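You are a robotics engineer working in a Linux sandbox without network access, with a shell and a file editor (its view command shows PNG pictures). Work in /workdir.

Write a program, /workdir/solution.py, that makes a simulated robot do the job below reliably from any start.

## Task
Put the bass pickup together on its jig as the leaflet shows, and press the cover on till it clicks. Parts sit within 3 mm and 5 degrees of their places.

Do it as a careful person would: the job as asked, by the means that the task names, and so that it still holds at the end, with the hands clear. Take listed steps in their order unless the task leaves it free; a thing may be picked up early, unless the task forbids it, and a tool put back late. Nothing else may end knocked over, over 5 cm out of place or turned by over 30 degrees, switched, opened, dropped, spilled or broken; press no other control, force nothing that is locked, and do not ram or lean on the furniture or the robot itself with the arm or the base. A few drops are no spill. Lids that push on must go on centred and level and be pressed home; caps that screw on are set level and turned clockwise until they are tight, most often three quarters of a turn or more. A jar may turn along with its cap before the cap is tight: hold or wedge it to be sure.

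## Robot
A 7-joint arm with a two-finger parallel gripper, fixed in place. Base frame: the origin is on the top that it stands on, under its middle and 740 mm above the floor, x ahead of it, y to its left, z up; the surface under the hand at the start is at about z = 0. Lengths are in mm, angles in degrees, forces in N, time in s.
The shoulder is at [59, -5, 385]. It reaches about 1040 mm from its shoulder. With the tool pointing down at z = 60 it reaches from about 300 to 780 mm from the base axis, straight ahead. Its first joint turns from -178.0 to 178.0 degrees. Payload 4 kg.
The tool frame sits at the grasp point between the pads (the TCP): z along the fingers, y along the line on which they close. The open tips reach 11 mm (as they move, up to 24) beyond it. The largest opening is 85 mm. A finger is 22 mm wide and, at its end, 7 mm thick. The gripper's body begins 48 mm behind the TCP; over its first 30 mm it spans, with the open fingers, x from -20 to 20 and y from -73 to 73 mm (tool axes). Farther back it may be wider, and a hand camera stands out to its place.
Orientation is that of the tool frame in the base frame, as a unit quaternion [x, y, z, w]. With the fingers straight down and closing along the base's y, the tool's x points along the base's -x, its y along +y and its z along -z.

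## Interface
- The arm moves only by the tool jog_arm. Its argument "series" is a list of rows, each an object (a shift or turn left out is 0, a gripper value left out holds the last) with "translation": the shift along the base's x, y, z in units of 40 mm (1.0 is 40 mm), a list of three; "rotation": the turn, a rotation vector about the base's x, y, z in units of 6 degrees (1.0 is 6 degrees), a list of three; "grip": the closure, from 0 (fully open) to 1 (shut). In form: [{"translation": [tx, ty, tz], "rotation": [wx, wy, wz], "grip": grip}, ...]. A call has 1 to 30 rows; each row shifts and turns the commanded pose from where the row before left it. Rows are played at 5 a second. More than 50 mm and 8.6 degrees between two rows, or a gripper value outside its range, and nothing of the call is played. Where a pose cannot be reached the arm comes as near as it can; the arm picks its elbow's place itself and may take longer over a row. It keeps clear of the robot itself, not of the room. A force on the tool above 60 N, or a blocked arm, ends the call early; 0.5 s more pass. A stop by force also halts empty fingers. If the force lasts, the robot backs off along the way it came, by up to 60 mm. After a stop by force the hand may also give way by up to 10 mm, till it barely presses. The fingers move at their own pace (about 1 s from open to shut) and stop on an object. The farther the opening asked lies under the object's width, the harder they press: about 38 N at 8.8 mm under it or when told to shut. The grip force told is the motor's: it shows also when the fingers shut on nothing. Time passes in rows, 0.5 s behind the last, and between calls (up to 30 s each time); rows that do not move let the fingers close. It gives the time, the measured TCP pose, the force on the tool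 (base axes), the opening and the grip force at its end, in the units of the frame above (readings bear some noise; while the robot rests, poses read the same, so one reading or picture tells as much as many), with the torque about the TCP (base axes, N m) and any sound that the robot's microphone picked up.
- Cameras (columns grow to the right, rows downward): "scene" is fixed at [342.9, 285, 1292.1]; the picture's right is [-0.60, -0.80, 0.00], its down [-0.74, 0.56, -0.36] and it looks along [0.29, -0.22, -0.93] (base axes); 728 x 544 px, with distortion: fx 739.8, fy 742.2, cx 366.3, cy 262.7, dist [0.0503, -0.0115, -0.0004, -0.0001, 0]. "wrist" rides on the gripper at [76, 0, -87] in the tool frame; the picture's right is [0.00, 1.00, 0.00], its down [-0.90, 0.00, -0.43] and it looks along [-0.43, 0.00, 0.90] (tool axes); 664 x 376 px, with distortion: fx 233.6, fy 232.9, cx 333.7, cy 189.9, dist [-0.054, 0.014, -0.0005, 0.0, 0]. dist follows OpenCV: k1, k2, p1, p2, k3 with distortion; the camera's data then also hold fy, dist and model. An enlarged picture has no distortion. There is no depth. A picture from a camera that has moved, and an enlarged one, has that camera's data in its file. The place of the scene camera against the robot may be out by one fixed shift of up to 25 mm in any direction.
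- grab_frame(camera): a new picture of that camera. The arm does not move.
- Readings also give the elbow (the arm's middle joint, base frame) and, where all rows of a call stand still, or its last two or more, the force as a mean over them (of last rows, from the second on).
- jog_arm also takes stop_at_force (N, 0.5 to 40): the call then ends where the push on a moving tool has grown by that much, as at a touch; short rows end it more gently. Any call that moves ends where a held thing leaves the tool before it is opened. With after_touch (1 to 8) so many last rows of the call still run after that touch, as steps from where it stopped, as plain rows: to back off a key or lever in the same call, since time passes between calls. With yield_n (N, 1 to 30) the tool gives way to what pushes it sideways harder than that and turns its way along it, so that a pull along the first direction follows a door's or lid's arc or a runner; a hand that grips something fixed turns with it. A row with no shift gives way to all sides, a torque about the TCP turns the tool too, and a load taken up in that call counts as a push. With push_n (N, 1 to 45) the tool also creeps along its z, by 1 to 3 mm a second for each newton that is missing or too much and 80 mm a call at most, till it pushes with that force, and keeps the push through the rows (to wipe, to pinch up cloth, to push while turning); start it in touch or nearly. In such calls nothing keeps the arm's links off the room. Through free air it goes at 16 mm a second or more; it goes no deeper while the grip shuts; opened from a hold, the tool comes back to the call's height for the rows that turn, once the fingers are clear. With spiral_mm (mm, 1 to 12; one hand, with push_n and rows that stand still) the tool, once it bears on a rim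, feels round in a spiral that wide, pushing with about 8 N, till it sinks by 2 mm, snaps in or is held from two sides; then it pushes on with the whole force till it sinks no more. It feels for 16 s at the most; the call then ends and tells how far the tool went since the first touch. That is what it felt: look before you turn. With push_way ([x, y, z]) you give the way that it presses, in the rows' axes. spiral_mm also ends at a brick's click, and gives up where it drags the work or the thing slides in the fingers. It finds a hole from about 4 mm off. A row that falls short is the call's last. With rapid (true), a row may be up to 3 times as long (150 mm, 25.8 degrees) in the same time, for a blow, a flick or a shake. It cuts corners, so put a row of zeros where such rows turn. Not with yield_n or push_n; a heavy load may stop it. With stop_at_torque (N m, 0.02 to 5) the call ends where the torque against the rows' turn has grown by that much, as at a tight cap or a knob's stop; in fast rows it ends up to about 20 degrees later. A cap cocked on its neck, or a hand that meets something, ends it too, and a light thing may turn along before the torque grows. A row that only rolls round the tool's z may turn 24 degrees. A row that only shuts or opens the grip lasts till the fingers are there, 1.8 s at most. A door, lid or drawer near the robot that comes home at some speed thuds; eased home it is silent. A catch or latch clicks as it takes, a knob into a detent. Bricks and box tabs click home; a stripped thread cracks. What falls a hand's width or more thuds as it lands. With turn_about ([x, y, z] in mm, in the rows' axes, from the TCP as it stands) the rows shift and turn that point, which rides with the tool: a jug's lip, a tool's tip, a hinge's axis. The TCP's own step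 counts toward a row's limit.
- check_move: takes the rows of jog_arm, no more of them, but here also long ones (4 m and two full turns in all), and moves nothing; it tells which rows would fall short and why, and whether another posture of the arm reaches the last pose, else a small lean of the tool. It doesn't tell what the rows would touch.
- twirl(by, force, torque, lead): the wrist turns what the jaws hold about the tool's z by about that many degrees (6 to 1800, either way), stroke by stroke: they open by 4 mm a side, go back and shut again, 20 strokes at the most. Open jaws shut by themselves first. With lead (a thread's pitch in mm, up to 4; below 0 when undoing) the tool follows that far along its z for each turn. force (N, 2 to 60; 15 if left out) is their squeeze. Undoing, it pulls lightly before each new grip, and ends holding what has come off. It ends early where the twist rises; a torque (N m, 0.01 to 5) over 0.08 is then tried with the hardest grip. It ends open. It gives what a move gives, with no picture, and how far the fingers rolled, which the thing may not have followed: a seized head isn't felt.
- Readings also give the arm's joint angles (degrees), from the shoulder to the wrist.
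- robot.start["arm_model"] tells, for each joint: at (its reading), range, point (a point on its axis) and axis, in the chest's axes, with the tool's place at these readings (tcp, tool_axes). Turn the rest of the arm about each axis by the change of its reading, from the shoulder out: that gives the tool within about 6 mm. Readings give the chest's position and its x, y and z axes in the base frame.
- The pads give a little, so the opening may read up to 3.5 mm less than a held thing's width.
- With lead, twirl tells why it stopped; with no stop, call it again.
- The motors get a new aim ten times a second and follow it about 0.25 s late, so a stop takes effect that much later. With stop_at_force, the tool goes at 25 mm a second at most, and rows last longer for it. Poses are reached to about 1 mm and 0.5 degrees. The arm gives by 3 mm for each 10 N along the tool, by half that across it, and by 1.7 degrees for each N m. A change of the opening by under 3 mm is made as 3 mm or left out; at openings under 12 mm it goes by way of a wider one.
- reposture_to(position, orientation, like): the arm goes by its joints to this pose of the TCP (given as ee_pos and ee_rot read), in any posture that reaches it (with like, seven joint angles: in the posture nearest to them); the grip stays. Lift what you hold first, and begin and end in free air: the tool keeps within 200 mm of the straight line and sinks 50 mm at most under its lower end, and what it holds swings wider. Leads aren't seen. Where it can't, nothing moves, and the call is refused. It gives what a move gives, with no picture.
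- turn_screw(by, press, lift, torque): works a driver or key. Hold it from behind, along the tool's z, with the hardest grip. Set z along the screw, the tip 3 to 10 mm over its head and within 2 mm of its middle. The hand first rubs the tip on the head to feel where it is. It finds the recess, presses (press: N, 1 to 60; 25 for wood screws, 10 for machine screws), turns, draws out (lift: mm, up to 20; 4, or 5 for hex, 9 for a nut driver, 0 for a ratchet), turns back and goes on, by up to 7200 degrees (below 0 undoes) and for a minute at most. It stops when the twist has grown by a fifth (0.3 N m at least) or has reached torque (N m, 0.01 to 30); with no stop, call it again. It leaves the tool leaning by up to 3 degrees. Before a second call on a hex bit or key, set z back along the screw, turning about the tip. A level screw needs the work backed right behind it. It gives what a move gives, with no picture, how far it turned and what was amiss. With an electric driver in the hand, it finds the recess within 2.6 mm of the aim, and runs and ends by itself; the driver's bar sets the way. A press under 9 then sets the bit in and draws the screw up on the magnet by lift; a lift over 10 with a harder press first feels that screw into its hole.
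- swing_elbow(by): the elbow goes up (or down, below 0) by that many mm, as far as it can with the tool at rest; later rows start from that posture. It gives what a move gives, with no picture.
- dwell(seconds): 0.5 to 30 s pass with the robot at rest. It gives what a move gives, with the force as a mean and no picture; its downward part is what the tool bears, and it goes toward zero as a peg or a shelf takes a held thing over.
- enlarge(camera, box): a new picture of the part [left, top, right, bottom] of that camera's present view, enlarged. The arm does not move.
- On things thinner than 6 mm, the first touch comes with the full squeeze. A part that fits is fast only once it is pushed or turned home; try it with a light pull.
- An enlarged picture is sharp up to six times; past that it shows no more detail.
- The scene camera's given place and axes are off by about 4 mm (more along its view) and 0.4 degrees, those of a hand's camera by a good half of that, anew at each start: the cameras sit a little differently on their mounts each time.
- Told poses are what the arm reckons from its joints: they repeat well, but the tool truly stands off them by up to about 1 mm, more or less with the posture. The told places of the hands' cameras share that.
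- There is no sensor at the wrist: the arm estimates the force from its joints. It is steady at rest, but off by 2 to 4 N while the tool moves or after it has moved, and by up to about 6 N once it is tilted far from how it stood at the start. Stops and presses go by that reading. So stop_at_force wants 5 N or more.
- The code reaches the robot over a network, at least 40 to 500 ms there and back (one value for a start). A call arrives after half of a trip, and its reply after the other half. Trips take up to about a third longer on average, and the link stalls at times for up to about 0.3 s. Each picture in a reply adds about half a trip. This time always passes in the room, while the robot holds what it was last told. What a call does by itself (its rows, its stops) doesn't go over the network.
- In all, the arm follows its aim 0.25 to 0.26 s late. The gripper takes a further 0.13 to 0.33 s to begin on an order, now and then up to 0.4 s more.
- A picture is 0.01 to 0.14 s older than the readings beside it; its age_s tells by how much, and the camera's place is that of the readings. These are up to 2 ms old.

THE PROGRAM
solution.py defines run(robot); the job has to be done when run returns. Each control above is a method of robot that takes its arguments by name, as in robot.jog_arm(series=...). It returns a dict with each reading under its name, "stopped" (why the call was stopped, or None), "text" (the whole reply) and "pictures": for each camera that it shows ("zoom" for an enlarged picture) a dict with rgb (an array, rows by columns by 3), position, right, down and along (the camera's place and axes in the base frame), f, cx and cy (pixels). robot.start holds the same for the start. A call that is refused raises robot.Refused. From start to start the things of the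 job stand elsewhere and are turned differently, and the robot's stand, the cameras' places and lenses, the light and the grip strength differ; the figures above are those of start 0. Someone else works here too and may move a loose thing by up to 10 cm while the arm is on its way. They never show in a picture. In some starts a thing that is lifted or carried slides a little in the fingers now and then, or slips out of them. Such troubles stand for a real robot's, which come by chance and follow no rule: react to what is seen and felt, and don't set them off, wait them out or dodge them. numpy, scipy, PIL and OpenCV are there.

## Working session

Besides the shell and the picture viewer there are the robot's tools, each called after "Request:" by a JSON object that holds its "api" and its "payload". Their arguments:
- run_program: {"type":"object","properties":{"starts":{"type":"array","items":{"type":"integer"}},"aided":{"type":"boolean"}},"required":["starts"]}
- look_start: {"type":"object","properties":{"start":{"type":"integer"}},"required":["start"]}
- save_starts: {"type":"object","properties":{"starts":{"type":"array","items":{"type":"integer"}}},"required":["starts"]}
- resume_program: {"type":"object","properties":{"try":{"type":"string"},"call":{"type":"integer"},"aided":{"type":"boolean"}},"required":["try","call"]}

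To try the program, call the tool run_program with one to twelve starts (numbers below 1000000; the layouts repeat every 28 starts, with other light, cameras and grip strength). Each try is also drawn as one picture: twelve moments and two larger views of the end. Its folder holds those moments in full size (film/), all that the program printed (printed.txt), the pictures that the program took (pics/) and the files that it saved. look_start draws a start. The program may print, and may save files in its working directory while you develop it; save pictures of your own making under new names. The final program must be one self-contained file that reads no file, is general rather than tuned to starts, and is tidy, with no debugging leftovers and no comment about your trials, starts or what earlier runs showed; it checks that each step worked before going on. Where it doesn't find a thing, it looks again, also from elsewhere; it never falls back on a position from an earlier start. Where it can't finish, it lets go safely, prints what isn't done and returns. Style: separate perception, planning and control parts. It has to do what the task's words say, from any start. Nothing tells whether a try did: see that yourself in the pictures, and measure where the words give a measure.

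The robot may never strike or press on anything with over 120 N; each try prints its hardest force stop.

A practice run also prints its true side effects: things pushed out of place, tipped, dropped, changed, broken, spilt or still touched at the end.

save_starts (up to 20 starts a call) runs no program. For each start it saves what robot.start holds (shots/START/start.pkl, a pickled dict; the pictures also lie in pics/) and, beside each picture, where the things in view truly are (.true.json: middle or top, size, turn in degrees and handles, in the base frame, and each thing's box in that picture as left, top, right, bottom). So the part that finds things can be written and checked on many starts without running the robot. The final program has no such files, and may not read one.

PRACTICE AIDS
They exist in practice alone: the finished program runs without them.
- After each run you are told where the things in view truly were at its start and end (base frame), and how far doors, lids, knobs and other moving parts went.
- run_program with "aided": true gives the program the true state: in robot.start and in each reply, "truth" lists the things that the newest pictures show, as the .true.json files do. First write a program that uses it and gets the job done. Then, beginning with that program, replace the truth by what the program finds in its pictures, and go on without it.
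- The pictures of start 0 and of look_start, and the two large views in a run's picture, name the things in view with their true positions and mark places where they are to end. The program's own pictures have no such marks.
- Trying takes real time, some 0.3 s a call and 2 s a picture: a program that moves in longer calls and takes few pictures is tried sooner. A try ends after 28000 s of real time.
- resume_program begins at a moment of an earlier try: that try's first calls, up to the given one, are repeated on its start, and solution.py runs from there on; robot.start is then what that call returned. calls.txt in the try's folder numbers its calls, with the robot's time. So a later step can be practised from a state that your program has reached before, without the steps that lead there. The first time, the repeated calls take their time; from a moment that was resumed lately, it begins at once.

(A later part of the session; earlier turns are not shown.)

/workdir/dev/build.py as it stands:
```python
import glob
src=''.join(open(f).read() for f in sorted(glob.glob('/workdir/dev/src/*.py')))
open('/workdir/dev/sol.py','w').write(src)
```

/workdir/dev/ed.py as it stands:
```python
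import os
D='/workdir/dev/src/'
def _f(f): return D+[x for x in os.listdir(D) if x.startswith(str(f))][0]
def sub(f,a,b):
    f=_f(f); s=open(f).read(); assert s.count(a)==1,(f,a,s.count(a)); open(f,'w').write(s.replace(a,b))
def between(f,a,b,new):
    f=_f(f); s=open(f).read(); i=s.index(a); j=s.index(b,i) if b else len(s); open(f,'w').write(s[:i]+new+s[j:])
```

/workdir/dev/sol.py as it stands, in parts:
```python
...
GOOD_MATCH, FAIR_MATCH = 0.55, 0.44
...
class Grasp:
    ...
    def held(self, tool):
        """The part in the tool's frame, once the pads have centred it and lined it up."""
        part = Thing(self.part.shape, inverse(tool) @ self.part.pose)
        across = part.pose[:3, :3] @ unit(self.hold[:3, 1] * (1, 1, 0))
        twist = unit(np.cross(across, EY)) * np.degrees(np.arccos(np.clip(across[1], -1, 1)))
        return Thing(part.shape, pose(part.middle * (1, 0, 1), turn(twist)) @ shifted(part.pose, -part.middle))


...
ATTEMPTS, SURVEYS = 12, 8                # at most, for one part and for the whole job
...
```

```bash
cd /workdir && cat dev/src/35*.py
```

```text
# ======================================================================================
# Perception: finding things on the table
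# ======================================================================================

LYING_FLAT = (8, 8, 0.7, 0.1, 0.1, 8)
LYING_ANYHOW = (8, 8, 8, 8, 8, 8)
MATERIALS = {JIG: "walnut", REST: "beech", BLOCK: "beech", PLATE: "brass", BAR: "black",
             COIL: "black", COVER: "cream"}
IN_HAND = (0.5, 0.01, 0.02, 0.02, 0.1, 0.03)
GOOD_MATCH, FAIR_MATCH = 0.55, 0.44


class TopView:
    """Pictures joined into one view from straight above, sharp at a chosen height."""

    def __init__(self, views, centre, half_size, cell=2.0):
        self.centre, self.cell = np.asarray(centre, float)[:2], cell
        self.count = 2 * int(half_size / cell) + 1
        self.layers = [(view, np.dstack([view.relative_colours(), view.free_mask()]))
                       for view in views]

    def place(self, cells):
        return (np.asarray(cells) - self.count // 2) * self.cell + self.centre

    def colours_at(self, points):
        """The colours at a grid of points, from the steepest views; zero where none sees."""
        total = np.zeros(points.shape[:-1] + (4,), np.float32)
        for view, layer in self.layers:
            local = view.local(points)
            values = sample(layer, np.clip(view.pixels(local), -2, view.size + 1))
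            steepness = (view.eye[2] - points[..., 2]) / np.linalg.norm(local, axis=-1)
            weight = values[..., 3] * (local[..., 2] > 20) * steepness ** 12
            weight *= (view.focal / view.eye[2]) ** 2
            values[..., 3] = 1.0
            total += values * weight[..., None]
        return total[..., :3] / np.maximum(total[..., 3:], 1e-12)

    def colours(self, height):
        flat = self.place(np.dstack(np.meshgrid(*[np.arange(self.count)] * 2)))
        return self.colours_at(np.dstack([flat, np.full(flat.shape[:2], height)]))

    def share(self, points, *materials):
        colours = self.colours_at(np.asarray(points, float)[None])[0]
        seen = colours.any(axis=1)
        found = sum(likeness(colours[seen], name) for name in materials)
        return float(np.minimum(found, 1).mean()) if seen.any() else 0.0

    def search(self, terms, yaws, count, apart):
        """The best places (score, x, y, yaw) of a pattern of weighted rectangles.

        A term is a map, a weight for its sum over a rectangle, and that rectangle's x and y span.
        """
        size = int(self.count * 1.42) | 1
        best, best_yaw = np.full((2, self.count, self.count), -9.0, np.float32)
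        for yaw in yaws:
            warp = cv2.getRotationMatrix2D((self.count // 2,) * 2, yaw, 1.0)
            warp[:, 2] += (size - self.count) // 2
            turned, score = {}, np.zeros((size, size), np.float32)
            for layer, weight, x_span, y_span in terms:
                if id(layer) not in turned:
                    turned[id(layer)] = cv2.warpAffine(layer, warp, (size, size))
                low, high = np.array([x_span, y_span]).T / self.cell
                kernel = tuple(int(k) | 1 for k in high - low)
                means = cv2.blur(turned[id(layer)], kernel, borderType=cv2.BORDER_CONSTANT)
                score += weight * np.roll(means, -np.round((low + high) / 2).astype(int), (1, 0))
            score = cv2.warpAffine(score, warp, best.shape, flags=cv2.WARP_INVERSE_MAP | 1)
            best_yaw[score > best] = yaw
            best = np.maximum(best, score)
        places = []
        for _ in range(count):
            _, score, _, cell = cv2.minMaxLoc(best)
            places.append((score, *self.place(cell), float(best_yaw[cell[::-1]])))
            cv2.circle(best, cell, int(apart / self.cell), -9.0, -1)
        return places


def rough_places(top, shape, base_height, count):
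    """Places where a patch of the shape's colour and size lies on the table."""
    length, width, height = shape.size
    layer = likeness(top.colours(base_height + height), MATERIALS[shape])
    areas = [(length + 2 * grow) * (width + 2 * grow) for grow in (3, 9)]
    terms = [(layer, weight, (-length / 2 - grow, length / 2 + grow),
              (-width / 2 - grow, width / 2 + grow))
             for weight, grow in ((1.0, -1), (areas[0] / (areas[1] - areas[0]), 3),
                                  (-areas[1] / (areas[1] - areas[0]), 9))]
    around = rectangle(length / 2 + 16, width / 2 + 16, 0, 6.0)[0]
    on_mat = shape in (JIG, REST, BLOCK)
    ground = ("mat",) if on_mat else ("mat", "beech", "walnut", "brass")
    things = [Thing(shape, flat_pose(x, y, base_height, yaw), score)
              for score, x, y, yaw in top.search(terms, range(0, 180, 5), count, width * 0.9)]
    return [thing for thing in things
            if thing.match > 0.25 and top.share(apply(thing.pose, around), *ground) > 0.25]


def views_of(thing, views, limit=3):
    """The views that show most of the thing, the finest first."""
    points = thing.bounds()
    useful = [view for view in views if view.shows(points).mean() > 0.4]
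    return sorted(useful, key=lambda view: np.linalg.norm(view.eye - thing.middle) / view.focal)[:limit]


def along_sight(thing, view, rise):
    """The thing's pose, higher by `rise` but at the same place in the view."""
    sight = view.eye - thing.middle
    return shifted(thing.pose, sight * rise / sight[2])


def other_way_up(thing):
    """A bar that lies on its other side in the same place; other things stay as they are."""
    shape = {BAR: BAR_ON_EDGE, BAR_ON_EDGE: BAR}.get(thing.shape)
    return [Thing(shape, thing.pose)] if shape else []


def turned_like(thing, other):
    """The thing, described from the end at which the other one is."""
    ends = [thing.pose, thing.pose @ spin((0, 0, 180))]
    return Thing(thing.shape, min(ends, key=lambda end: angle_between(end, other.pose)), thing.match)


def leaning_fit(thing, views, reach, hiders=()):
    """Fits a thing that may lean on something, from a spread of slopes."""
    def tipped(start, roll, pitch, shift=0.0):
        centre = pose(thing.shape.size[2] / 2 * EZ)
        return Thing(thing.shape, start @ centre @ pose((shift, 0, 0), turn((roll, pitch, 0))) @ inverse(centre))

    slopes = ((3, 0, 0), (9, 0, -8), (9, 0, 8), (14, 0, -13), (14, 0, 13), (14, 0, 0), (6, 20, 0),
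              (6, -20, 0), (12, 0, -24), (12, 0, 24), (-4, 0, -15), (-4, 0, 15), (2, 38, 0), (2, -38, 0))
    guesses = [tipped(along_sight(thing, views[0], rise), roll, pitch) for rise, roll, pitch in slopes]
    best = best_fit(guesses, views, LYING_ANYHOW, reach, 0.92, hiders=hiders)
    if 0.4 < best.match < 0.92:
        guesses = [tipped(best.pose, 0, pitch, shift) for shift in (0, -5, 5) for pitch in (0, -5, 5)]
        guesses += [tipped(best.pose, roll, 0) for roll in (-14, 14)]
        best = best_fit(guesses, views, LYING_ANYHOW, reach * 0.7, 0.92, hiders=hiders)
    return best


def settle(thing, views, hiders=(), reach=6.0):
    """Fits a roughly placed thing: lying flat if that matches, else leaning on something."""
    views = views_of(thing, views)
    if not views:
        return Thing(thing.shape, thing.pose)
    shifts = [(0, 0), (-10, 0), (10, 0), (0, -10), (0, 10), (-20, 0), (20, 0)]
    guesses = [Thing(thing.shape, thing.pose @ flat_pose(*shift))
               for shift in shifts if np.all(np.abs(shift) < thing.shape.size[:2] / 5)]
    best = best_fit(guesses, views, LYING_FLAT, reach, 0.85, hiders=hiders)
    if thing.shape in (JIG, REST, BLOCK):
        return best
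    if clearance(best.solids, list(hiders), 1.0) < -3:
        best.match -= 0.15
    for guess in other_way_up(thing) if best.match < 0.85 else []:
        other = fit(guess, views, LYING_FLAT, reach, hiders=hiders)
        best = other if other.match > best.match + 0.08 else best
    if best.match < 0.82:
        leaning = leaning_fit(thing, views, reach, hiders)
        if leaning.match > best.match + 0.12 and leaning.bounds()[:, 2].min() > -4:
            best = leaning
    return best


def plainest(thing, views, hiders=()):
    """A fitted thing as level, or else as only sloping lengthwise, unless it clearly is not."""
    level = levelled(thing.pose)
    slope = -np.degrees(np.arcsin(thing.pose[2, 0]))
    for start, pitch in ((level, 0.01), (level @ spin((0, slope, 0)), 5.0)):
        start = Thing(thing.shape, shifted(start, thing.middle - Thing(thing.shape, start).middle))
        plain = fit(start, views, (3, 3, 3, 0.01, pitch, 3), 1.5, level[:3, :3], hiders)
        slight = np.abs(start.bounds() - thing.bounds()).max() < 1.0
        if plain.match > thing.match - (0.25 if slight else 0.06):
            return plain
    return thing


def fit_in_hand(part, tool, views, overlap, bumped):
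    """Fits a held part where it was gripped, or else where it has slid down between the pads.

    After it has bumped into something, it may also have swung round the line between the pads.
    """
    axes = tool[:3, :3]
    best = fit(part, views, IN_HAND, 2.0, axes)
    if best.match < 0.85 and bumped:
        pinch = pose(part.middle + (part.shape.size[2] - overlap) / 2 * part.pose[:3, 2], axes)
        guesses = [Thing(part.shape, pinch @ spin(swing * EY) @ inverse(pinch) @ part.pose)
                   for swing in (-2, 2, -5, 5, -9, 9)]
        swung = best_fit(guesses, views, (0.5, 0.01, 0.1, 0.02, 1.5, 0.03), 1.5, 0.95, axes)
        best = swung if swung.match > best.match + 0.1 else best
    if best.match < 0.85 and overlap > 6.0:
        guesses = [Thing(part.shape, raised(part.pose, -slide)) for slide in np.arange(1.5, overlap - 1, 1.5)]
        slid = best_fit(guesses, views, (0.05, 0.01, 1.0, 0.02, 0.3, 0.03), 1.5, 0.95, axes)
        best = slid if slid.match > best.match + 0.1 else best
    return best


def overlaps(thing, others):
    """Whether the thing's middle lies in the room that another one takes up."""
    for other in others:
        local = apply(inverse(other.pose), thing.middle)
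        low, high = other.shape.blocks[0]
        twin = 8.0 * (thing.kind is other.kind)
        if np.all(local[:2] > low[:2] - 1) and np.all(local < high + (1, 1, 1 + twin)):
            return True
    return False


def find_things(top, views, shape, wanted, known=(), levels=(0.0,), least_match=GOOD_MATCH):
    """Up to `wanted` things of a shape that are not among the known ones, the best first."""
    rough = [thing for level in levels for thing in rough_places(top, shape, level, wanted + 2)]
    parts = [thing for thing in known if thing.shape not in (JIG, REST, BLOCK, PLATE)]
    fitted = []
    for thing in rough:
        if not overlaps(thing, parts + [other for other in fitted if other.match > 0.8]):
            thing = settle(thing, views, solids_of(known))
            fitted += [] if overlaps(thing, known) else [thing]
    chosen = []
    for thing in sorted(fitted, key=lambda thing: -thing.match):
        if thing.match > least_match and not overlaps(thing, chosen):
            chosen.append(thing)
    if shape is REST:
        chosen = [with_rails_placed(top, thing) for thing in chosen]
    return chosen[:wanted]


def with_rails_placed(top, rest):
    """The rest is nearly symmetric; the bars lie on the half that holds the long rails."""
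    xs, ys = np.meshgrid(np.arange(-30, 31, 4), np.arange(-62, -8, 3))
    points = np.c_[xs.ravel(), ys.ravel(), np.full(xs.size, RAIL_TOP)]
    turns = [rest.pose, rest.pose @ spin((0, 0, 180))]
    return Thing(REST, min(turns, key=lambda frame: top.share(apply(frame, points), "beech")),
                 rest.match)


def sheet_scores(top, frames):
    """For many poses of the leaflet: how well its lower edge and its sides part paper from mat.

    One of the sides may be out of sight, or stand against the floor.
    """
    lower = np.outer(np.linspace(-200, 200, 16), EX)
    side = np.outer(np.linspace(8, 130, 16), EY)
    bands = np.array([[edge + 9 * inward, edge - 11 * inward] for edge, inward in
                      ((lower, EY), (side - 210 * EX, EX), (side + 210 * EX, -EX))])
    colours = top.colours_at(np.array([apply(frame, bands.reshape(-1, 3)) for frame in frames]))
    colours = colours.reshape(-1, *bands.shape)
    parted = (likeness(colours[:, :, 0], "paper") * likeness(colours[:, :, 1], "mat")).mean(2)
    return parted[:, 0] * parted[:, 1:].max(1) * (0.8 + 0.2 * parted[:, 1:].min(1))


def find_leaflet(top, views):
    """The leaflet: a white edge on the mat that ends in the sheet's side, as a table's edge does not."""
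    colours = top.colours(0.0)
    terms = [(likeness(colours, "paper"), 1.0, (-170, 170), (1, 15)),
             (likeness(colours, "mat"), 1.0, (-170, 170), (-15, -3))]
    frames = [flat_pose(x, y, 1.0, yaw) @ flat_pose(slide, 0, 0, skew) @ spin(LEAFLET_SLOPE * EX)
              for _, x, y, yaw in top.search(terms, range(0, 360, 3), 16, 90)
              for slide in range(-120, 121, 6) for skew in (-1.5, 1.5)]
    for index in np.argsort(-sheet_scores(top, frames))[:8]:
        leaflet = fit(Thing(LEAFLET, frames[index]), views, (15, 15, 1, 0.3, 0.3, 4), 12.0)
        if leaflet.match > 0.7 and sheet_scores(top, [leaflet.pose])[0] > 0.4:
            return [leaflet]
    return []


def mat_outline(top):
    """The outline of the mat, which covers the table, as far as it is in view."""
    green = (likeness(top.colours(0.0), "mat") > 0.5).astype(np.uint8)
    cells = cv2.findNonZero(cv2.morphologyEx(green, cv2.MORPH_OPEN, np.ones((9, 9), np.uint8)))
    return None if cells is None else cv2.convexHull(top.place(cells).astype(np.float32))


def depth_inside(outline, point):
    return cv2.pointPolygonTest(outline, (float(point[0]), float(point[1])), True)


def open_mat(top, outline, spots):
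    """Those of the spots that lie on bare mat, well inside its edges."""
    ring = np.vstack([circle(0, radius, 16)[0] for radius in (20, 45, 70)])
    return [spot for spot in spots if depth_inside(outline, spot) > 85 and top.share(spot + ring, "mat") > 0.6]


# ======================================================================================
# Perception: pole pieces, which mirror their surroundings but for a bright top
# ======================================================================================

STANDING = (4, 4, 0.6, 0.1, 0.1, 0.1)
SUNK = (3, 3, 3, 0.1, 0.1, 0.1)
GLINT_HEIGHTS = np.arange(6.0, 78.0, 2.0)
FAINT_STREAK, CLEAR_STREAK = 0.3, 0.45


def glint_map(view):
    """How much the small bright patches of a picture stand out, and the pixels where they peak."""
    grain = view.eye[2] / view.focal
    disc = cv2.getStructuringElement(cv2.MORPH_ELLIPSE, (int(15 / grain) | 1,) * 2)
    patches = cv2.morphologyEx(view.shine, cv2.MORPH_TOPHAT, disc)
    patches = cv2.GaussianBlur(patches, (0, 0), 1.6 / grain) * view.free_mask()
    peaks = (patches == cv2.dilate(patches, disc)) & (patches > 0.1)
    return patches, np.argwhere(peaks)[:, ::-1]


def rays_through(view, pixels):
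    return np.c_[(pixels - view.centre) / view.focal, np.ones(len(pixels))] @ view.pose[:3, :3].T


def bright_solids(known):
    """The known things that a pole piece does not stand out against, with a margin."""
    solids = [solid for thing in known if thing.kind in (LEAFLET, COVER, POLE) for solid in thing.solids]
    solids += [solid for thing in known if thing.shape in (JIG, PLATE) for solid in thing.solids[1:]]
    return [(frame, block + [[-2.5], [2.5]]) for frame, block in solids]


def glints(views, known):
    """Points in space that are bright in several views and on no known thing; the likeliest first."""
    solids, bright, maps = solids_of(known), bright_solids(known), [glint_map(view) for view in views]
    found = []
    for index, view in enumerate(views):
        rays = rays_through(view, maps[index][1])
        rays = rays[rays[:, 2] < -0.8 * np.hypot(*rays[:, :2].T)]
        if not len(rays):
            continue
        points = view.eye + rays[:, None] * ((GLINT_HEIGHTS - view.eye[2]) / rays[:, 2:])[..., None]
        flat = points.reshape(-1, 3)
        seen = np.reshape([other.shows(flat, solids) & other.shows(2 * flat - other.eye, bright)
                           for other in views], (len(views), *points.shape[:2]))
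        values = np.array([sample(patches, np.clip(other.pixels(other.local(points)), 0, other.size))
                           for other, (patches, _) in zip(views, maps)])
        scores = np.sum(np.sqrt(np.maximum(values, 0)) * seen, 0) / (seen.sum(0) + 1.0)
        scores = (scores + 0.5 * np.where(seen, values, 9.0).min(0)) * seen[index]
        found += [(row.max(), ray[row.argmax()]) for row, ray in zip(scores, points) if row.max() > 0.25]
    chosen = []
    for score, point in sorted(found, key=lambda entry: -entry[0])[:200]:
        if (all(np.linalg.norm(point - other) > 15 for _, other in chosen)
                and clearance([(pose(point), box(0.1, 0.1, 0.1))], solids, 5.0) > 2.5):
            level = ground_under(point, solids)
            likely = abs(point[2] - level - 25) < 6 or point[2] - level < 12
            chosen.append((score * (1.0 if likely else 0.6) * (0.7 if level else 1.0), point))
    return [point for _, point in sorted(chosen, key=lambda entry: -entry[0])]


def ground_under(point, solids):
    """The height of the highest surface under a point."""
    heights = [0.0]
    for frame, block in solids:
        x, y, z = apply(inverse(frame), point)
        if z > block[1, 2] and np.all(np.clip((x, y), *block[:, :2]) == (x, y)):
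            heights.append(apply(frame, (x, y, block[1, 2]))[2])
    return max(heights)


def streak_contrast(views, middles, axes):
    """For many poles on their sides: by how much each is brighter than what is round it."""
    along = np.linspace(-10, 10, 5)[:, None] * axes[:, None]
    contrasts = []
    for view in views:
        sight = unit(view.eye - middles)
        side = unit(np.cross(axes, sight))[:, None]
        lit = unit(np.cross(axes, np.cross(sight + EZ, axes)))
        crest, line = (middles + 3.6 * lit)[:, None], middles[:, None] + along
        tip = 14.5 * axes[:, None] + np.linspace(-1.5, 1.5, 5)[:, None] * side
        points = np.concatenate([crest + along - 1.2 * side, crest + along + 1.2 * side,
                                 line - 5.2 * side, line + 5.2 * side, crest - tip, crest + tip], axis=1)
        pixels = np.clip(view.pixels(view.local(points)), 0, view.size)
        values = sample(view.shine, pixels).reshape(-1, 6, 5)
        bright, dark = values[:, :2].mean(1), values[:, 2:].mean(2)
        contrasts.append(0.7 * (bright.min(1) - dark.max(1)) + 0.3 * (bright.mean(1) - dark.mean(1)))
    return np.mean(contrasts, axis=0)


def lying_pole(middle, views, rise, slope):
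    """The pole on its side that shows best near a point, within some rise and slope."""
    random = np.random.default_rng(0)
    limits = np.array([13, 13, rise, 90, slope])
    trials = random.uniform(-1, 1, (4000, 5)) * limits
    for spread in 0.12 * 0.6 ** np.arange(6):
        yaw, pitch = np.radians(trials[:, 3:].T)
        axes = np.c_[np.cos(yaw) * np.cos(pitch), np.sin(yaw) * np.cos(pitch), -np.sin(pitch)]
        contrasts = streak_contrast(views, middle + trials[:, :3], axes)
        best = trials[np.argsort(-contrasts)[:20]]
        trials = np.vstack([best, np.repeat(best, 60, 0) + random.normal(0, spread, (1200, 5)) * limits])
    frame = flat_pose(*middle + best[0, :3], best[0, 3]) @ spin(best[0, 4] * EY) @ pose(-POLE_RADIUS * EZ)
    return Thing(LYING_POLE, frame, contrasts.max())


def bare_mat_round(pole, view, solids):
    """The least share of mat on any side of a fallen pole; a streak on a larger thing has little."""
    colours, frame, shares = view.relative_colours(), levelled(pole.pose, 0.0), [1.0]
    ends = np.array(list(itertools.product((21, 23, 25), (-3, 0, 3), (0,))))
    sides = np.array(list(itertools.product((-10, -5, 0, 5, 10), (10, 13), (0,))))
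    for patch in (ends, -ends, sides, -sides):
        points = apply(frame, patch)
        points = points[view.shows(points, solids + pole.solids)]
        if len(points) > 3:
            shares.append(likeness(sample(colours, view.pixels(view.local(points))), "mat").mean())
    return float(min(shares))


def standing_pole(glint, level, views, solids):
    """The upright pole piece that fits best under a point, or under a glint close to it."""
    patches, peaks = glint_map(views[-1])
    rays = rays_through(views[-1], peaks[np.argsort(-patches[peaks[:, 1], peaks[:, 0]])[:4]])
    tops = views[-1].eye + rays * (level + POLE_LENGTH - views[-1].eye[2]) / rays[:, 2:]
    tops = [glint] + [top for top in tops if np.hypot(*(top - glint)[:2]) < 18]
    guesses = [Thing(POLE, flat_pose(*top[:2], level)) for top in tops]
    return best_fit(guesses, views, STANDING, 4.0, 0.7, hiders=solids)


def find_pole(glint, views, solids):
    """The pole piece, standing or fallen, whose bright top is near a point; or None."""
    level, under_top = ground_under(glint, solids), glint[2] - POLE_LENGTH
    pole = standing_pole(glint, level, views, solids)
    if pole.match > GOOD_MATCH + 0.05 * (under_top < level - 9):
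        return pole
    pole = lying_pole(np.append(glint[:2], level + POLE_RADIUS), views, 0.0, 0.0)
    if len(views) > 1:
        leaning = lying_pole(glint - POLE_RADIUS * EZ, views, 9.0, 60.0)
        if (leaning.match > 1.4 * pole.match and tilt_of(leaning.pose) > 15
                and abs(clearance(leaning.solids, solids + [TABLE])) < 3):
            pole = leaning
    if pole.match < CLEAR_STREAK + 0.1 and under_top > -4:
        sunk = fit(Thing(POLE, flat_pose(*glint[:2], under_top)), views, SUNK, 4.0, hiders=solids)
        if sunk.match > 0.68:
            return sunk
    if pole.match > FAINT_STREAK and (level > 0 or bare_mat_round(pole, views[-1], solids) > 0.4):
        return pole
    return None
```

```bash
cd /workdir && for f in runs/0[345]*/log.txt; do awk '/=====/{t=$4" "$5} /look_at_hold/{print t, $4, FILENAME}' $f; done | sed 's/ m0/ 0/' | sort -k3 -n | awk '$3<0.66' | head -50
```

```text
coil on 0.24 runs/050_start49/log.txt
ferrite bar 0.45 runs/036_start32/log.txt
cover pressed 0.47 runs/048_start116/log.txt
cover pressed 0.49 runs/048_start114/log.txt
cover pressed 0.50 runs/048_start114/log.txt
cover pressed 0.50 runs/048_start114/log.txt
cover pressed 0.51 runs/048_start114/log.txt
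cover pressed 0.52 runs/048_start114/log.txt
coil on 0.54 runs/043_start84/log.txt
pole piece 0.58 runs/037_start38/log.txt
pole piece 0.58 runs/045_start89/log.txt
base plate 0.59 runs/048_start113/log.txt
pole piece 0.59 runs/037_start38/log.txt
pole piece 0.60 runs/045_start89/log.txt
pole piece 0.61 runs/037_start38/log.txt
coil on 0.62 runs/048_start117/log.txt
pole piece 0.62 runs/045_start89/log.txt
coil on 0.63 runs/043_start67/log.txt
pole piece 0.63 runs/037_start38/log.txt
coil on 0.65 runs/043_start84/log.txt
pole piece 0.65 runs/045_start63/log.txt
pole piece 0.65 runs/045_start89/log.txt
```

```bash
cd /workdir && python3 - <<'E'
import sys; sys.path.insert(0,'/workdir/dev')
from ed import sub, between
sub('35','GOOD_MATCH, FAIR_MATCH = 0.55, 0.44','GOOD_MATCH, FAIR_MATCH, POOR_MATCH = 0.55, 0.44, 0.36')
sub('80','self.held.match < HELD_MATCH','self.held.match < POOR_MATCH')
sub('80','ATTEMPTS, SURVEYS = 12, 8  ','ATTEMPTS, SURVEYS = 12, 7  ')
E
python3 dev/build.py; python3 -m pyflakes dev/sol.py 2>&1 | head; python3 - <<'E'
import re,ast
s=open('/workdir/dev/sol.py').read()
t=ast.parse(s)
names=set()
for n in ast.walk(t):
    if isinstance(n,(ast.FunctionDef,ast.ClassDef)): names.add(n.name)
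for n in t.body:
    if isinstance(n,ast.Assign):
        for x in ast.walk(n.targets[0]):
            if isinstance(x,ast.Name): names.add(x.id)
for n in sorted(names):
    if len(re.findall(r'\b'+n+r'\b',s))<2: print('unused',n)
print(max(len(l) for l in s.split('\n')))
E
grep -n -i -E "trial|start [0-9]|debug|open\(|pickle|truth|todo|earlier run" dev/sol.py; cat dev/src/10*.py dev/src/20*.py
```

```text
python3.13: No module named pyflakes
unused run
114
996:    trials = random.uniform(-1, 1, (4000, 5)) * limits
998:        yaw, pitch = np.radians(trials[:, 3:].T)
1000:        contrasts = streak_contrast(views, middle + trials[:, :3], axes)
1001:        best = trials[np.argsort(-contrasts)[:20]]
1002:        trials = np.vstack([best, np.repeat(best, 60, 0) + random.normal(0, spread, (1200, 5)) * limits])


# ======================================================================================
# Geometry: poses are 4 x 4 matrices, lengths are mm, angles are degrees
# ======================================================================================

EX, EY, EZ = np.eye(3)


def turn(vector):
    """Rotation matrix of a rotation vector."""
    return cv2.Rodrigues(np.radians(np.asarray(vector, float)))[0]


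def turn_vector(matrix):
    return Rotation.from_matrix(matrix).as_rotvec(degrees=True)


def pose(position=(0, 0, 0), rotation=None):
    result = np.eye(4)
    result[:3, 3] = position
    if rotation is not None:
        result[:3, :3] = rotation
    return result


def flat_pose(x, y, z=0.0, yaw=0.0):
    return pose((x, y, z), turn((0, 0, yaw)))


def spin(vector):
    return pose(rotation=turn(vector))


def shifted(frame, offset):
    """The pose moved along the base axes."""
    return pose(offset) @ frame


def raised(frame, height):
    return shifted(frame, height * EZ)


def inverse(frame):
    return pose(-frame[:3, :3].T @ frame[:3, 3], frame[:3, :3].T)


def apply(frame, points):
    return np.asarray(points, float) @ frame[:3, :3].T + frame[:3, 3]


def unit(vectors):
    return vectors / np.maximum(np.linalg.norm(vectors, axis=-1, keepdims=True), 1e-9)


def dot(a, b):
    return np.einsum("...i,...i->...", a, b)


def wrap(angle, period=360.0):
    return (angle + period / 2) % period - period / 2


def heading(vector):
    return float(np.degrees(np.arctan2(vector[1], vector[0])))


def yaw_of(frame):
    return heading(frame[:3, 0])


def tilt_of(frame):
    return float(np.degrees(np.arccos(np.clip(frame[2, 2], -1, 1))))


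def distance(a, b):
    return float(np.linalg.norm(a[:3, 3] - b[:3, 3]))


def angle_between(a, b):
    return float(np.linalg.norm(turn_vector(a[:3, :3] @ b[:3, :3].T)))


def levelled(frame, z=None):
    x, y, height = frame[:3, 3]
    return flat_pose(x, y, height if z is None else z, yaw_of(frame))


def box(x, y, z):
    """A box from its three spans; a single number stands for a span around zero."""
    return np.array([(-s, s) if np.isscalar(s) else sorted(s) for s in (x, y, z)], float).T


def corners(block):
    return np.array(list(itertools.product(*block.T)))


# ======================================================================================
# Models: a part's origin is the middle of its underside and its x runs along its length
# ======================================================================================

JIG_TOP = 20.0
PIN_TOP = 8.0
PLATE_THICKNESS = 2.0
KEEPER_TOP, KEEPER_WIDTH = 6.0, 12.6
POST_TOP = 17.0
POCKET_OFFSET = 11.9
BAR_WIDTH, BAR_HEIGHT = 10.0, 8.0
COIL_WIDTH, COIL_HEIGHT = 32.0, 13.6
POLE_RADIUS, POLE_LENGTH = 4.0, 26.0
POLE_PLACES = (-28.5, -9.5, 9.5, 28.5)
COVER_WIDTH, COVER_HEIGHT = 43.0, 24.5
REST_TOP, RAIL_TOP = 8.0, 14.0
LEAFLET_SLOPE = 63.0


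class Shape:
    """The edges of a thing, to look for in pictures, and the boxes that it fills.

    An edge point has a tangent, the normals of the two faces that meet there and the radius
    by which it is rounded. It shows where it is the outline, and a crease shows from all sides.
    """

    def __init__(self, name, size):
        self.name, self.size = name, np.array(size, float)
        self.blocks = []
        self.point, self.tangent, self.face_a, self.face_b = np.zeros((4, 0, 3))
        self.radius, self.crease, self.owner = np.zeros((3, 0))

    def add_block(self, x, y, z):
        self.blocks.append(box(x, y, z))

    def add_edge(self, points, tangent, face_a, face_b, radius=0.0, crease=False):
        """Adds points of an edge of the block that was added last."""
        values = dict(point=points - radius * (face_a + face_b), tangent=tangent, face_a=face_a,
                      face_b=face_b, radius=radius, crease=crease, owner=len(self.blocks) - 1)
        for name, value in values.items():
            old = getattr(self, name)
            new = np.broadcast_to(value, (len(points),) + old.shape[1:])
            setattr(self, name, np.concatenate([old, new]))

    def add_rim(self, outline, z, face=1, radius=0.0, crease=False):
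        points, normals = outline
        self.add_edge(points + z * EZ, np.cross(EZ, normals), face * EZ, normals, radius, crease)

    def add_slab(self, length, width, height, corner=0.0, radius=0.0, spacing=3.0):
        self.add_block(length / 2, width / 2, (0, height))
        outline = rectangle(length / 2, width / 2, corner, spacing)
        self.add_rim(outline, height, 1, radius)
        self.add_rim(outline, 0.0, -1, radius)

    def contour(self, eye):
        """The edge points as they are seen from a place, and which of them show."""
        sight = eye - self.point
        sees_a, sees_b = dot(self.face_a, sight) > 0, dot(self.face_b, sight) > 0
        outward = unit(np.cross(self.tangent, sight))
        outward *= np.sign(dot(outward, self.face_a + self.face_b))[:, None]
        points = self.point + self.radius[:, None] * outward
        shows = (sees_a != sees_b) | (sees_a & sees_b & (self.crease > 0))
        for index, block in enumerate(self.blocks):
            shows &= (self.owner == index) | ~crosses(block, points, eye)
        return points, shows


def crosses(block, points, eye):
    """Whether the lines from the points to the eye pass through the block."""
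    way = eye - points
    span = (block[:, None] - points) / np.where(np.abs(way) < 1e-9, 1e-9, way)
    enter, leave = span.min(0).max(1), span.max(0).min(1)
    return np.maximum(enter, 0.002) < np.minimum(leave, 1.0)


def rectangle(half_x, half_y, corner, spacing):
    """Points and outward normals round a rectangle with rounded corners."""
    points, normals = [], []
    for side in range(4):
        out, along = (half_x, half_y) if side % 2 == 0 else (half_y, half_x)
        reach = along - max(corner, 1.2)
        steps = np.linspace(-reach, reach, max(6, int(2 * reach / spacing)))
        arc = np.radians(np.linspace(0, 90, int(corner / 2) + 2)[1:-1])
        fan = np.c_[np.cos(arc), np.sin(arc), 0 * arc]
        quarter = turn((0, 0, 90 * side)).T
        points += [(out * EX + np.outer(steps, EY)) @ quarter,
                   (fan * corner + (out - corner, along - corner, 0)) @ quarter]
        normals += [np.tile(EX, (len(steps), 1)) @ quarter, fan @ quarter]
    return np.vstack(points), np.vstack(normals)


def circle(x, radius, count, hole=True):
    arc = np.arange(count) * 2 * np.pi / count
    fan = np.c_[np.cos(arc), np.sin(arc), 0 * arc]
    return fan * radius + x * EX, -fan if hole else fan


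def part_of(outline, keep):
    points, normals = outline
    chosen = keep(points)
    return points[chosen], normals[chosen]


def jig_shape():
    shape = Shape("jig", (170, 80, JIG_TOP))
    shape.add_slab(170.3, 80.4, JIG_TOP, corner=1.9, radius=2.1, spacing=4.0)
    for end in (-1, 1):
        shape.add_block((end * 85, end * 107), 12.1, (0, 3.4))
        shape.add_rim(part_of(rectangle(107, 12.1, 0, 3.0), lambda p: end * p[:, 0] > 88), 3.4, crease=True)
        shape.add_block((end * 90, end * 101), 5.5, (0, 8))
        shape.add_block((end * 54, end * 58), 2, (JIG_TOP, JIG_TOP + PIN_TOP))
    return shape


def plate_shape():
    shape = Shape("base plate", (126, 38, KEEPER_TOP))
    shape.add_block(63, 19, (0, PLATE_THICKNESS))
    ends = part_of(rectangle(63.1, 19, 5.3, 2.5), lambda p: np.abs(p[:, 0]) > 38)
    shape.add_rim(ends, PLATE_THICKNESS, crease=True)
    for end in (-1, 1):
        shape.add_rim(circle(end * 56, 2.2, 12), PLATE_THICKNESS, crease=True)
    shape.add_block(36, KEEPER_WIDTH / 2, (PLATE_THICKNESS, KEEPER_TOP))
    shape.add_rim(rectangle(36.05, KEEPER_WIDTH / 2, 0, 3.0), KEEPER_TOP, crease=True)
    for side in (-1, 1):
        shape.add_block(36, (side * 17.5, side * 19), (PLATE_THICKNESS, 5))
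        rail = np.outer(np.linspace(-33, 33, 16), EX) + (0, side * 19, 5)
        shape.add_edge(rail, EX, EZ, side * EY, crease=True)
        shape.add_block((side * 39, side * 42), 1.5, (PLATE_THICKNESS, POST_TOP))
    return shape


def bar_shape(name, width, height):
    shape = Shape(name, (56, width, height))
    shape.add_slab(56, width - 0.1, height, radius=0.4, spacing=2.0)
    for end, side in itertools.product((-1, 1), repeat=2):
        upright = np.outer(np.linspace(1.5, height - 1.5, 4), EZ) + (end * 28, side * (width / 2 - 0.05), 0)
        shape.add_edge(upright, EZ, end * EX, side * EY, 0.4)
    for end, face in itertools.product((-1, 1), repeat=2):
        across = np.outer(np.linspace(-0.38, 0.38, 8), width * EY) + (end * 28, 0, (1 + face) * height / 2)
        shape.add_edge(across, EY, end * EX, face * EZ, 0.4, crease=True)
    return shape


def coil_shape():
    shape = Shape("coil", (91, COIL_WIDTH, COIL_HEIGHT))
    shape.add_slab(91.3, COIL_WIDTH - 0.1, COIL_HEIGHT, corner=8.9)
    for x in POLE_PLACES:
        shape.add_rim(circle(x, 4.12, 14), COIL_HEIGHT - 0.4, crease=True)
    for end in (-1, 1):
        shape.add_rim(circle(end * 40.6, 1.75, 8), COIL_HEIGHT - 0.4, crease=True)
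    return shape


def pole_shape():
    shape = Shape("pole piece", (8, 8, POLE_LENGTH))
    shape.add_block(POLE_RADIUS, POLE_RADIUS, (0, POLE_LENGTH))
    shape.add_rim(circle(0, 3.2, 24, hole=False), POLE_LENGTH, crease=True)
    shape.add_rim(circle(0, POLE_RADIUS, 24, hole=False), 0.9, -1)
    for quarter in range(4):
        face_a, face_b, _ = turn((0, 0, 90 * quarter + 37)).T
        line = np.outer(np.linspace(3, 23, 12), EZ) + POLE_RADIUS * (face_a + face_b)
        shape.add_edge(line, EZ, face_a, face_b, POLE_RADIUS)
    return shape


def lying_pole_shape():
    shape = Shape("fallen pole piece", (POLE_LENGTH, 8, 8))
    shape.add_block(POLE_LENGTH / 2, POLE_RADIUS, (0, 2 * POLE_RADIUS))
    return shape


def cover_shape():
    shape = Shape("cover", (97, COVER_WIDTH, COVER_HEIGHT))
    shape.add_slab(97.1, COVER_WIDTH + 0.2, COVER_HEIGHT, corner=4.3, radius=1.3)
    for x in POLE_PLACES:
        shape.add_rim(circle(x, 4.5, 14), COVER_HEIGHT)
        shape.add_rim(circle(x, 4.5, 14), COVER_HEIGHT - 2.1, -1)
    return shape


def rest_shape():
    shape = Shape("parts rest", (140, 150, REST_TOP))
    shape.add_slab(140.3, 150.5, REST_TOP - 0.3, radius=0.8, spacing=6.0)
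    for side in (-1, 1):
        shape.add_block((side * 12, side * 18), (-65, -5), (REST_TOP, RAIL_TOP))
        shape.add_block((side * 24, side * 32), (22, 58), (REST_TOP, 16))
    return shape


def drilled_block_shape():
    shape = Shape("drilled block", (120, 40, 14))
    shape.add_slab(121, 40.5, 13.3, radius=0.8, spacing=4.0)
    for x in (-42, -14, 14, 42):
        shape.add_rim(circle(x, 4.3, 10), 13.3, crease=True)
    return shape


def leaflet_shape():
    """The printed sheet: x along its lower edge, y up the sheet, z out of it."""
    shape = Shape("leaflet", (420, 297, 0))
    shape.add_block(210, (0, 297), (-170, 0))
    points, normals = rectangle(210, 148.5, 0, 8.0)
    sides = part_of((points + 148.5 * EY, normals), lambda p: p[:, 1] < 150)
    shape.add_rim(sides, 0.0, crease=True)
    return shape


JIG, REST, BLOCK, LEAFLET = jig_shape(), rest_shape(), drilled_block_shape(), leaflet_shape()
PLATE, COIL, POLE, COVER = plate_shape(), coil_shape(), pole_shape(), cover_shape()
BAR = bar_shape("ferrite bar", BAR_WIDTH, BAR_HEIGHT)
BAR_ON_EDGE = bar_shape("ferrite bar on its edge", BAR_HEIGHT, BAR_WIDTH)
LYING_POLE = lying_pole_shape()
FALLEN = {BAR_ON_EDGE: BAR, LYING_POLE: POLE}


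@dataclass(eq=False)
class Thing:
    shape: Shape
    pose: np.ndarray
    match: float = 0.0

    @property
    def kind(self):
        return FALLEN.get(self.shape, self.shape)

    @property
    def middle(self):
        return apply(self.pose, self.shape.size[2] / 2 * EZ)

    @property
    def top(self):
        return apply(self.pose, self.shape.size[2] * EZ)

    @property
    def solids(self):
        return [(self.pose, block) for block in self.shape.blocks]

    def bounds(self, margin=0.0):
        length, width, height = self.shape.size
        return apply(self.pose, corners(box(length / 2 + margin, width / 2 + margin, (0, height))))


def solids_of(things):
    return [solid for thing in things for solid in thing.solids]


FULL_OPENING = 85.2
PAD_HALF_WIDTH, PAD_THICKNESS, PAD_LENGTH, PAD_CORNER = 11.0, 6.6, 37.6, 3.0


def tip_reach(gap):
    """How far the fingertips stand beyond the TCP; the fingers swing on a link."""
    return float(np.sqrt(57.5 ** 2 - (gap / 2 - 5.5) ** 2) - 33.0)


def pad_blocks(gap):
    tip = tip_reach(gap)
    return [box(PAD_HALF_WIDTH - inset, (side * gap / 2, side * (gap / 2 + PAD_THICKNESS)),
                (tip - PAD_LENGTH, tip - PAD_CORNER + inset)) for side in (-1, 1) for inset in (0, PAD_CORNER)]


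def pad_corners(gap):
    return np.vstack([corners(block) for block in pad_blocks(gap)])


def pads_shape(gap):
    """The edges of the open pads that the hand's camera sees: rubber on a light grey body."""
    shape, tip, near = Shape("pads", (0, 0, 0)), tip_reach(gap), PAD_HALF_WIDTH
    lengthwise = np.outer(np.linspace(tip - 34, tip - 7, 16), EZ)
    for side in (-1, 1):
        rubber, body = side * (gap / 2 + 0.05) * EY, side * (gap / 2 + 1.57) * EY
        across = body + np.outer(np.linspace(0.8, 4.2, 8), side * EY)
        shape.add_edge(lengthwise + body + near * EX, EZ, EX, -EZ, crease=True)
        shape.add_edge(lengthwise + body + (near, side * 5.07, 0), EZ, EX, -EZ, crease=True)
        shape.add_edge(lengthwise + rubber - near * EX, EZ, EX, -EZ, crease=True)
        shape.add_edge(np.outer(np.linspace(-5, 5, 10), EX) + rubber + tip * EZ, EX, EX, -EZ, crease=True)
        shape.add_edge(across + (near, 0, tip), EY, EX, EZ, radius=5.0)
        shape.add_edge(across + (near, 0, tip - PAD_LENGTH), EY, EX, -EZ, crease=True)
    return shape


def finger_blocks(gap):
    """The pads, their backs, the links and the palm, in the tool frame."""
    tip, inner = tip_reach(gap), gap / 2
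    blocks = pad_blocks(gap) + [box(20, 73, (-85, tip - 62))]
    for side in (-1, 1):
        blocks.append(box(9, (side * (inner + 6), side * (inner + 13)), (tip - 40, tip - 9)))
        blocks.append(box(19, (side * inner, side * (inner + 40)), (tip - 62, tip - 37)))
    return blocks


def hand_blocks(gap):
    """The fingers, the gripper's body, the camera and the wrist, in the tool frame."""
    return finger_blocks(gap) + [box(42, 66, (-150, -75)), box((30, 104), 28, (-130, -64)),
                                 box(50, 50, (-360, -150)), box(92, 50, (-235, -145))]
```

```bash
cd /workdir && cat dev/src/30*.py
```

```text
# ======================================================================================
# Perception: pictures
# ======================================================================================

# Colours against the green mat: log(red / green), log(blue / green), their spreads, and the
# range of log(green).
COLOURS = {
    "mat": (0.00, 0.00, 0.06, 0.06, (-1.0, 0.45)),
    "walnut": (0.52, -0.13, 0.08, 0.10, (-0.7, 0.15)),
    "beech": (0.43, -0.19, 0.07, 0.08, (0.1, 0.75)),
    "brass": (0.48, -0.72, 0.14, 0.24, (-0.6, 1.1)),
    "black": (0.24, 0.15, 0.09, 0.10, (-1.6, -0.05)),
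    "cream": (0.30, -0.03, 0.06, 0.06, (0.35, 1.1)),
    "paper": (0.25, 0.08, 0.07, 0.08, (0.45, 1.5)),
}


class View:
    """A picture without distortion, with the camera's place and what blocks its sight."""

    def __init__(self, picture):
        self.focal = float(picture["f"])
        self.centre = np.array([picture["cx"], picture["cy"]], float)
        axes = np.array([picture["right"], picture["down"], picture["along"]], float).T
        self.pose = pose(picture["position"], Rotation.from_matrix(axes).as_matrix())
        self.hiders = []
        self.rgb = self._undistorted(picture).astype(np.float32)
        self.size = np.array(self.rgb.shape[1::-1])
        self.smooth = cv2.GaussianBlur(self.rgb, (0, 0), 0.6 if "dist" in picture else 1.0)
        self.shine = np.log(self.smooth[..., 2] + 8.0)   # steel stands out most in blue

    def _undistorted(self, picture):
        rgb = np.ascontiguousarray(picture["rgb"])
        if picture.get("dist") is None:
            return rgb
        (cx, cy), f = self.centre, self.focal
        lens = np.array([[f, 0, cx], [0, picture.get("fy", f), cy], [0, 0, 1]])
        ideal = np.array([[f, 0, cx], [0, f, cy], [0, 0, 1]])
        maps = cv2.initUndistortRectifyMap(lens, np.array(picture["dist"], float), None, ideal,
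                                           rgb.shape[1::-1], cv2.CV_32FC1)
        return cv2.remap(rgb, *maps, cv2.INTER_CUBIC, borderMode=cv2.BORDER_REPLICATE)

    @property
    def eye(self):
        return self.pose[:3, 3]

    def local(self, points):
        return apply(inverse(self.pose), points)

    def pixels(self, local):
        return local[..., :2] / np.maximum(local[..., 2:], 1.0) * self.focal + self.centre

    def contains(self, pixels, border=3):
        return np.all((pixels > border) & (pixels < self.size - 1 - border), axis=-1)

    def shows(self, points, hiders=()):
        """Which of the points lie in the picture with nothing in front of them."""
        local = self.local(points)
        free = self.contains(self.pixels(local)) & (local[:, 2] > 20)
        for frame, block in self.hiders + list(hiders):
            back = inverse(frame)
            free &= ~crosses(block, apply(back, points), apply(back, self.eye))
        return free

    def free_mask(self):
        mask = np.ones(self.rgb.shape[:2], np.uint8)
        for frame, block in self.hiders:
            outline = self.pixels(self.local(apply(frame, corners(block))))
            cv2.fillConvexPoly(mask, cv2.convexHull(np.clip(outline, -4e3, 4e3).astype(np.int32)), 0)
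        return cv2.erode(mask, np.ones((5, 5), np.uint8), borderValue=0).astype(np.float32)

    def relative_colours(self):
        """The picture divided by the mat's colour, which takes out exposure and colour cast."""
        rgb = self.rgb + 4.0
        soft = cv2.blur(rgb, (5, 5))[::3, ::3].reshape(-1, 3)
        redness = soft[:, 0] / soft[:, 1]
        lit = soft[:, 1] > 30
        greenest = np.percentile(redness[lit], 3) if lit.any() else 1.0
        mat = lit & (redness < greenest + 0.08) & (soft[:, 2] < soft[:, 1])
        return rgb / (np.median(soft[mat], axis=0) if mat.any() else np.median(soft, axis=0))


def sample(image, pixels):
    flat = pixels.reshape(len(pixels), -1, 2).astype(np.float32)
    values = cv2.remap(image, flat, None, cv2.INTER_LINEAR, borderMode=cv2.BORDER_REPLICATE)
    return values.reshape(pixels.shape[:-1] + image.shape[2:])


def likeness(colours, name):
    """From 0 to 1: how much colours that are relative to the mat look like a material."""
    red, blue, red_spread, blue_spread, (dark, light) = COLOURS[name]
    r, g, b = np.moveaxis(np.log(np.maximum(colours, 1e-3)), -1, 0)
    off = ((r - g - red) / red_spread) ** 2 + ((b - g - blue) / blue_spread) ** 2
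    off += ((g - np.clip(g, dark, light)) / 0.08) ** 2
    return (1 / (1 + (off / 2.5) ** 3)).astype(np.float32)


# ======================================================================================
# Perception: fitting models to the edges in pictures
# ======================================================================================

@dataclass
class Edges:
    """Model points and, for each, the plane through the eye in which its edge was found."""

    view: View
    points: np.ndarray
    normals: np.ndarray
    found: np.ndarray
    grain: float

    def misfit(self, motion=np.eye(4)):
        return dot(self.normals, apply(motion, self.points) - self.view.eye)


def find_edges(view, things, reach, hiders=()):
    """Looks across each visible model edge, up to `reach` mm, for the nearest clear step."""
    points, tangents = [], []
    for thing in things:
        outline, shows = thing.shape.contour(apply(inverse(thing.pose), view.eye))
        outline = apply(thing.pose, outline)
        others = solids_of(other for other in things if other is not thing)
        shows &= view.shows(outline, list(hiders) + others)
        points.append(outline[shows])
        tangents.append(thing.shape.tangent[shows] @ thing.pose[:3, :3].T)
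    points, tangents = np.vstack(points), np.vstack(tangents)
    if len(points) < 6:
        return None
    local = view.local(points)
    grain = float(np.median(local[:, 2])) / view.focal
    pixels = view.pixels(local)
    along = unit(view.pixels(view.local(points + 0.1 * tangents)) - pixels)
    across = along[:, ::-1] * (1, -1)
    span = int(np.clip(reach / grain, 2, 60))
    offsets = np.arange(-span - 2, span + 3)
    stagger = np.array([-1, 0, 1]) * np.clip(0.4 / grain, 0.7, 3.0)
    grid = (pixels[:, None, None] + along[:, None, None] * stagger[:, None, None]
            + across[:, None, None] * offsets[:, None])
    profile = sample(view.smooth, grid).mean(1)
    step = np.linalg.norm(profile[:, 2:] - profile[:, :-2], axis=2)
    step /= profile.mean((1, 2))[:, None] + 25.0
    before, here, after = step[:, :-2], step[:, 1:-1], step[:, 2:]
    peaks = here * (here >= before) * (here >= after)
    best = np.arange(len(points)), (peaks * np.exp(-(offsets[2:-2] / span) ** 2)).argmax(1)
    bend = np.minimum(before[best] - 2 * here[best] + after[best], -1e-6)
    shift = offsets[2:-2][best[1]] + np.clip(0.5 * (before[best] - after[best]) / bend, -0.5, 0.5)
    seen = pixels + across * shift[:, None]
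    rays = np.c_[(seen - view.centre) / view.focal, np.ones(len(seen))]
    normals = unit(np.cross(rays, np.c_[along, 0 * shift])) @ view.pose[:3, :3].T
    return Edges(view, points, normals, (peaks[best] > 0.045) & view.contains(seen), grain)


def edge_weights(edges, misfit, reach):
    scale = max(0.25 * reach, 0.6 * edges.grain)
    return edges.found / (1 + (misfit / scale) ** 2) ** 2 / (0.2 + edges.grain) ** 2


def match_of(all_edges):
    """The share of the visible model edges that lie on edges in the pictures."""
    hits = sum(np.sum(e.found & (np.abs(e.misfit()) < 0.22 + 0.55 * e.grain)) / e.grain ** 2
               for e in all_edges)
    count = sum(len(e.points) / e.grain ** 2 for e in all_edges)
    return float(hits / count) if count else 0.0


def narrowing(reach):
    """Search widths from the given one down to a fine one."""
    return np.geomspace(max(reach, 0.9), 0.7, 3 + int(reach > 1.6) + 2 * int(reach > 3.5))


def fit_motion(things, views, spread, reach, axes=np.eye(3), hiders=(), pivot=None):
    """The one rigid motion that lays the things on their edges, and how well they then match.

    `spread` tells how far the shifts along `axes` and the turns about them may be trusted to go.
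    """
    pivot = things[0].middle if pivot is None else pivot
    stiffness = np.diag(np.asarray(spread, float) ** -2)
    change, motion = np.zeros(6), np.eye(4)

    def moved_edges(width):
        moved = [Thing(thing.shape, motion @ thing.pose) for thing in things]
        return [e for e in (find_edges(view, moved, width, hiders) for view in views) if e]

    for width in narrowing(reach):
        all_edges = moved_edges(width)
        centre = apply(motion, pivot)
        rows = [(e, e.misfit(), np.c_[e.normals @ axes,
                                      np.radians(np.cross(e.points - centre, e.normals) @ axes)])
                for e in all_edges]
        step = np.zeros(6)
        for softness in (3.0, 2.0, 1.0, 1.0):
            matrix, vector = stiffness.copy(), stiffness @ change
            for edges, misfit, slope in rows:
                weights = edge_weights(edges, misfit + slope @ step, width * softness)
                matrix += slope.T @ (slope * weights[:, None])
                vector += slope.T @ (weights * misfit)
            step = -np.linalg.solve(matrix, vector)
        change += step
        motion = pose(pivot + axes @ change[:3], turn(axes @ change[3:])) @ pose(-pivot)
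    return motion, match_of(moved_edges(0.7))


def fit(thing, views, spread, reach, axes=np.eye(3), hiders=()):
    motion, match = fit_motion([thing], views, spread, reach, axes, hiders)
    return Thing(thing.shape, motion @ thing.pose, match)


def best_fit(guesses, views, spread, reach, enough, axes=np.eye(3), hiders=()):
    """Fits one guess after the other until one matches well enough; gives the best."""
    best = None
    for guess in guesses:
        result = fit(guess, views, spread, reach, axes, hiders)
        if best is None or result.match > best.match + 0.02:
            best = result
        if best.match >= enough:
            break
    return best
```

```bash
cd /workdir && sed -i 's/\btrials\b/samples/g' dev/src/35_detect.py && python3 dev/build.py && sed -n 994,1005p dev/sol.py && cp dev/sol.py solution.py && python3 -c "import solution" && cp dev/sol.py dev/plain_v8.py
```

```text
    random = np.random.default_rng(0)
    limits = np.array([13, 13, rise, 90, slope])
    samples = random.uniform(-1, 1, (4000, 5)) * limits
    for spread in 0.12 * 0.6 ** np.arange(6):
        yaw, pitch = np.radians(samples[:, 3:].T)
        axes = np.c_[np.cos(yaw) * np.cos(pitch), np.sin(yaw) * np.cos(pitch), -np.sin(pitch)]
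        contrasts = streak_contrast(views, middle + samples[:, :3], axes)
        best = samples[np.argsort(-contrasts)[:20]]
        samples = np.vstack([best, np.repeat(best, 60, 0) + random.normal(0, spread, (1200, 5)) * limits])
    frame = flat_pose(*middle + best[0, :3], best[0, 3]) @ spin(best[0, 4] * EY) @ pose(-POLE_RADIUS * EZ)
    return Thing(LYING_POLE, frame, contrasts.max())
```

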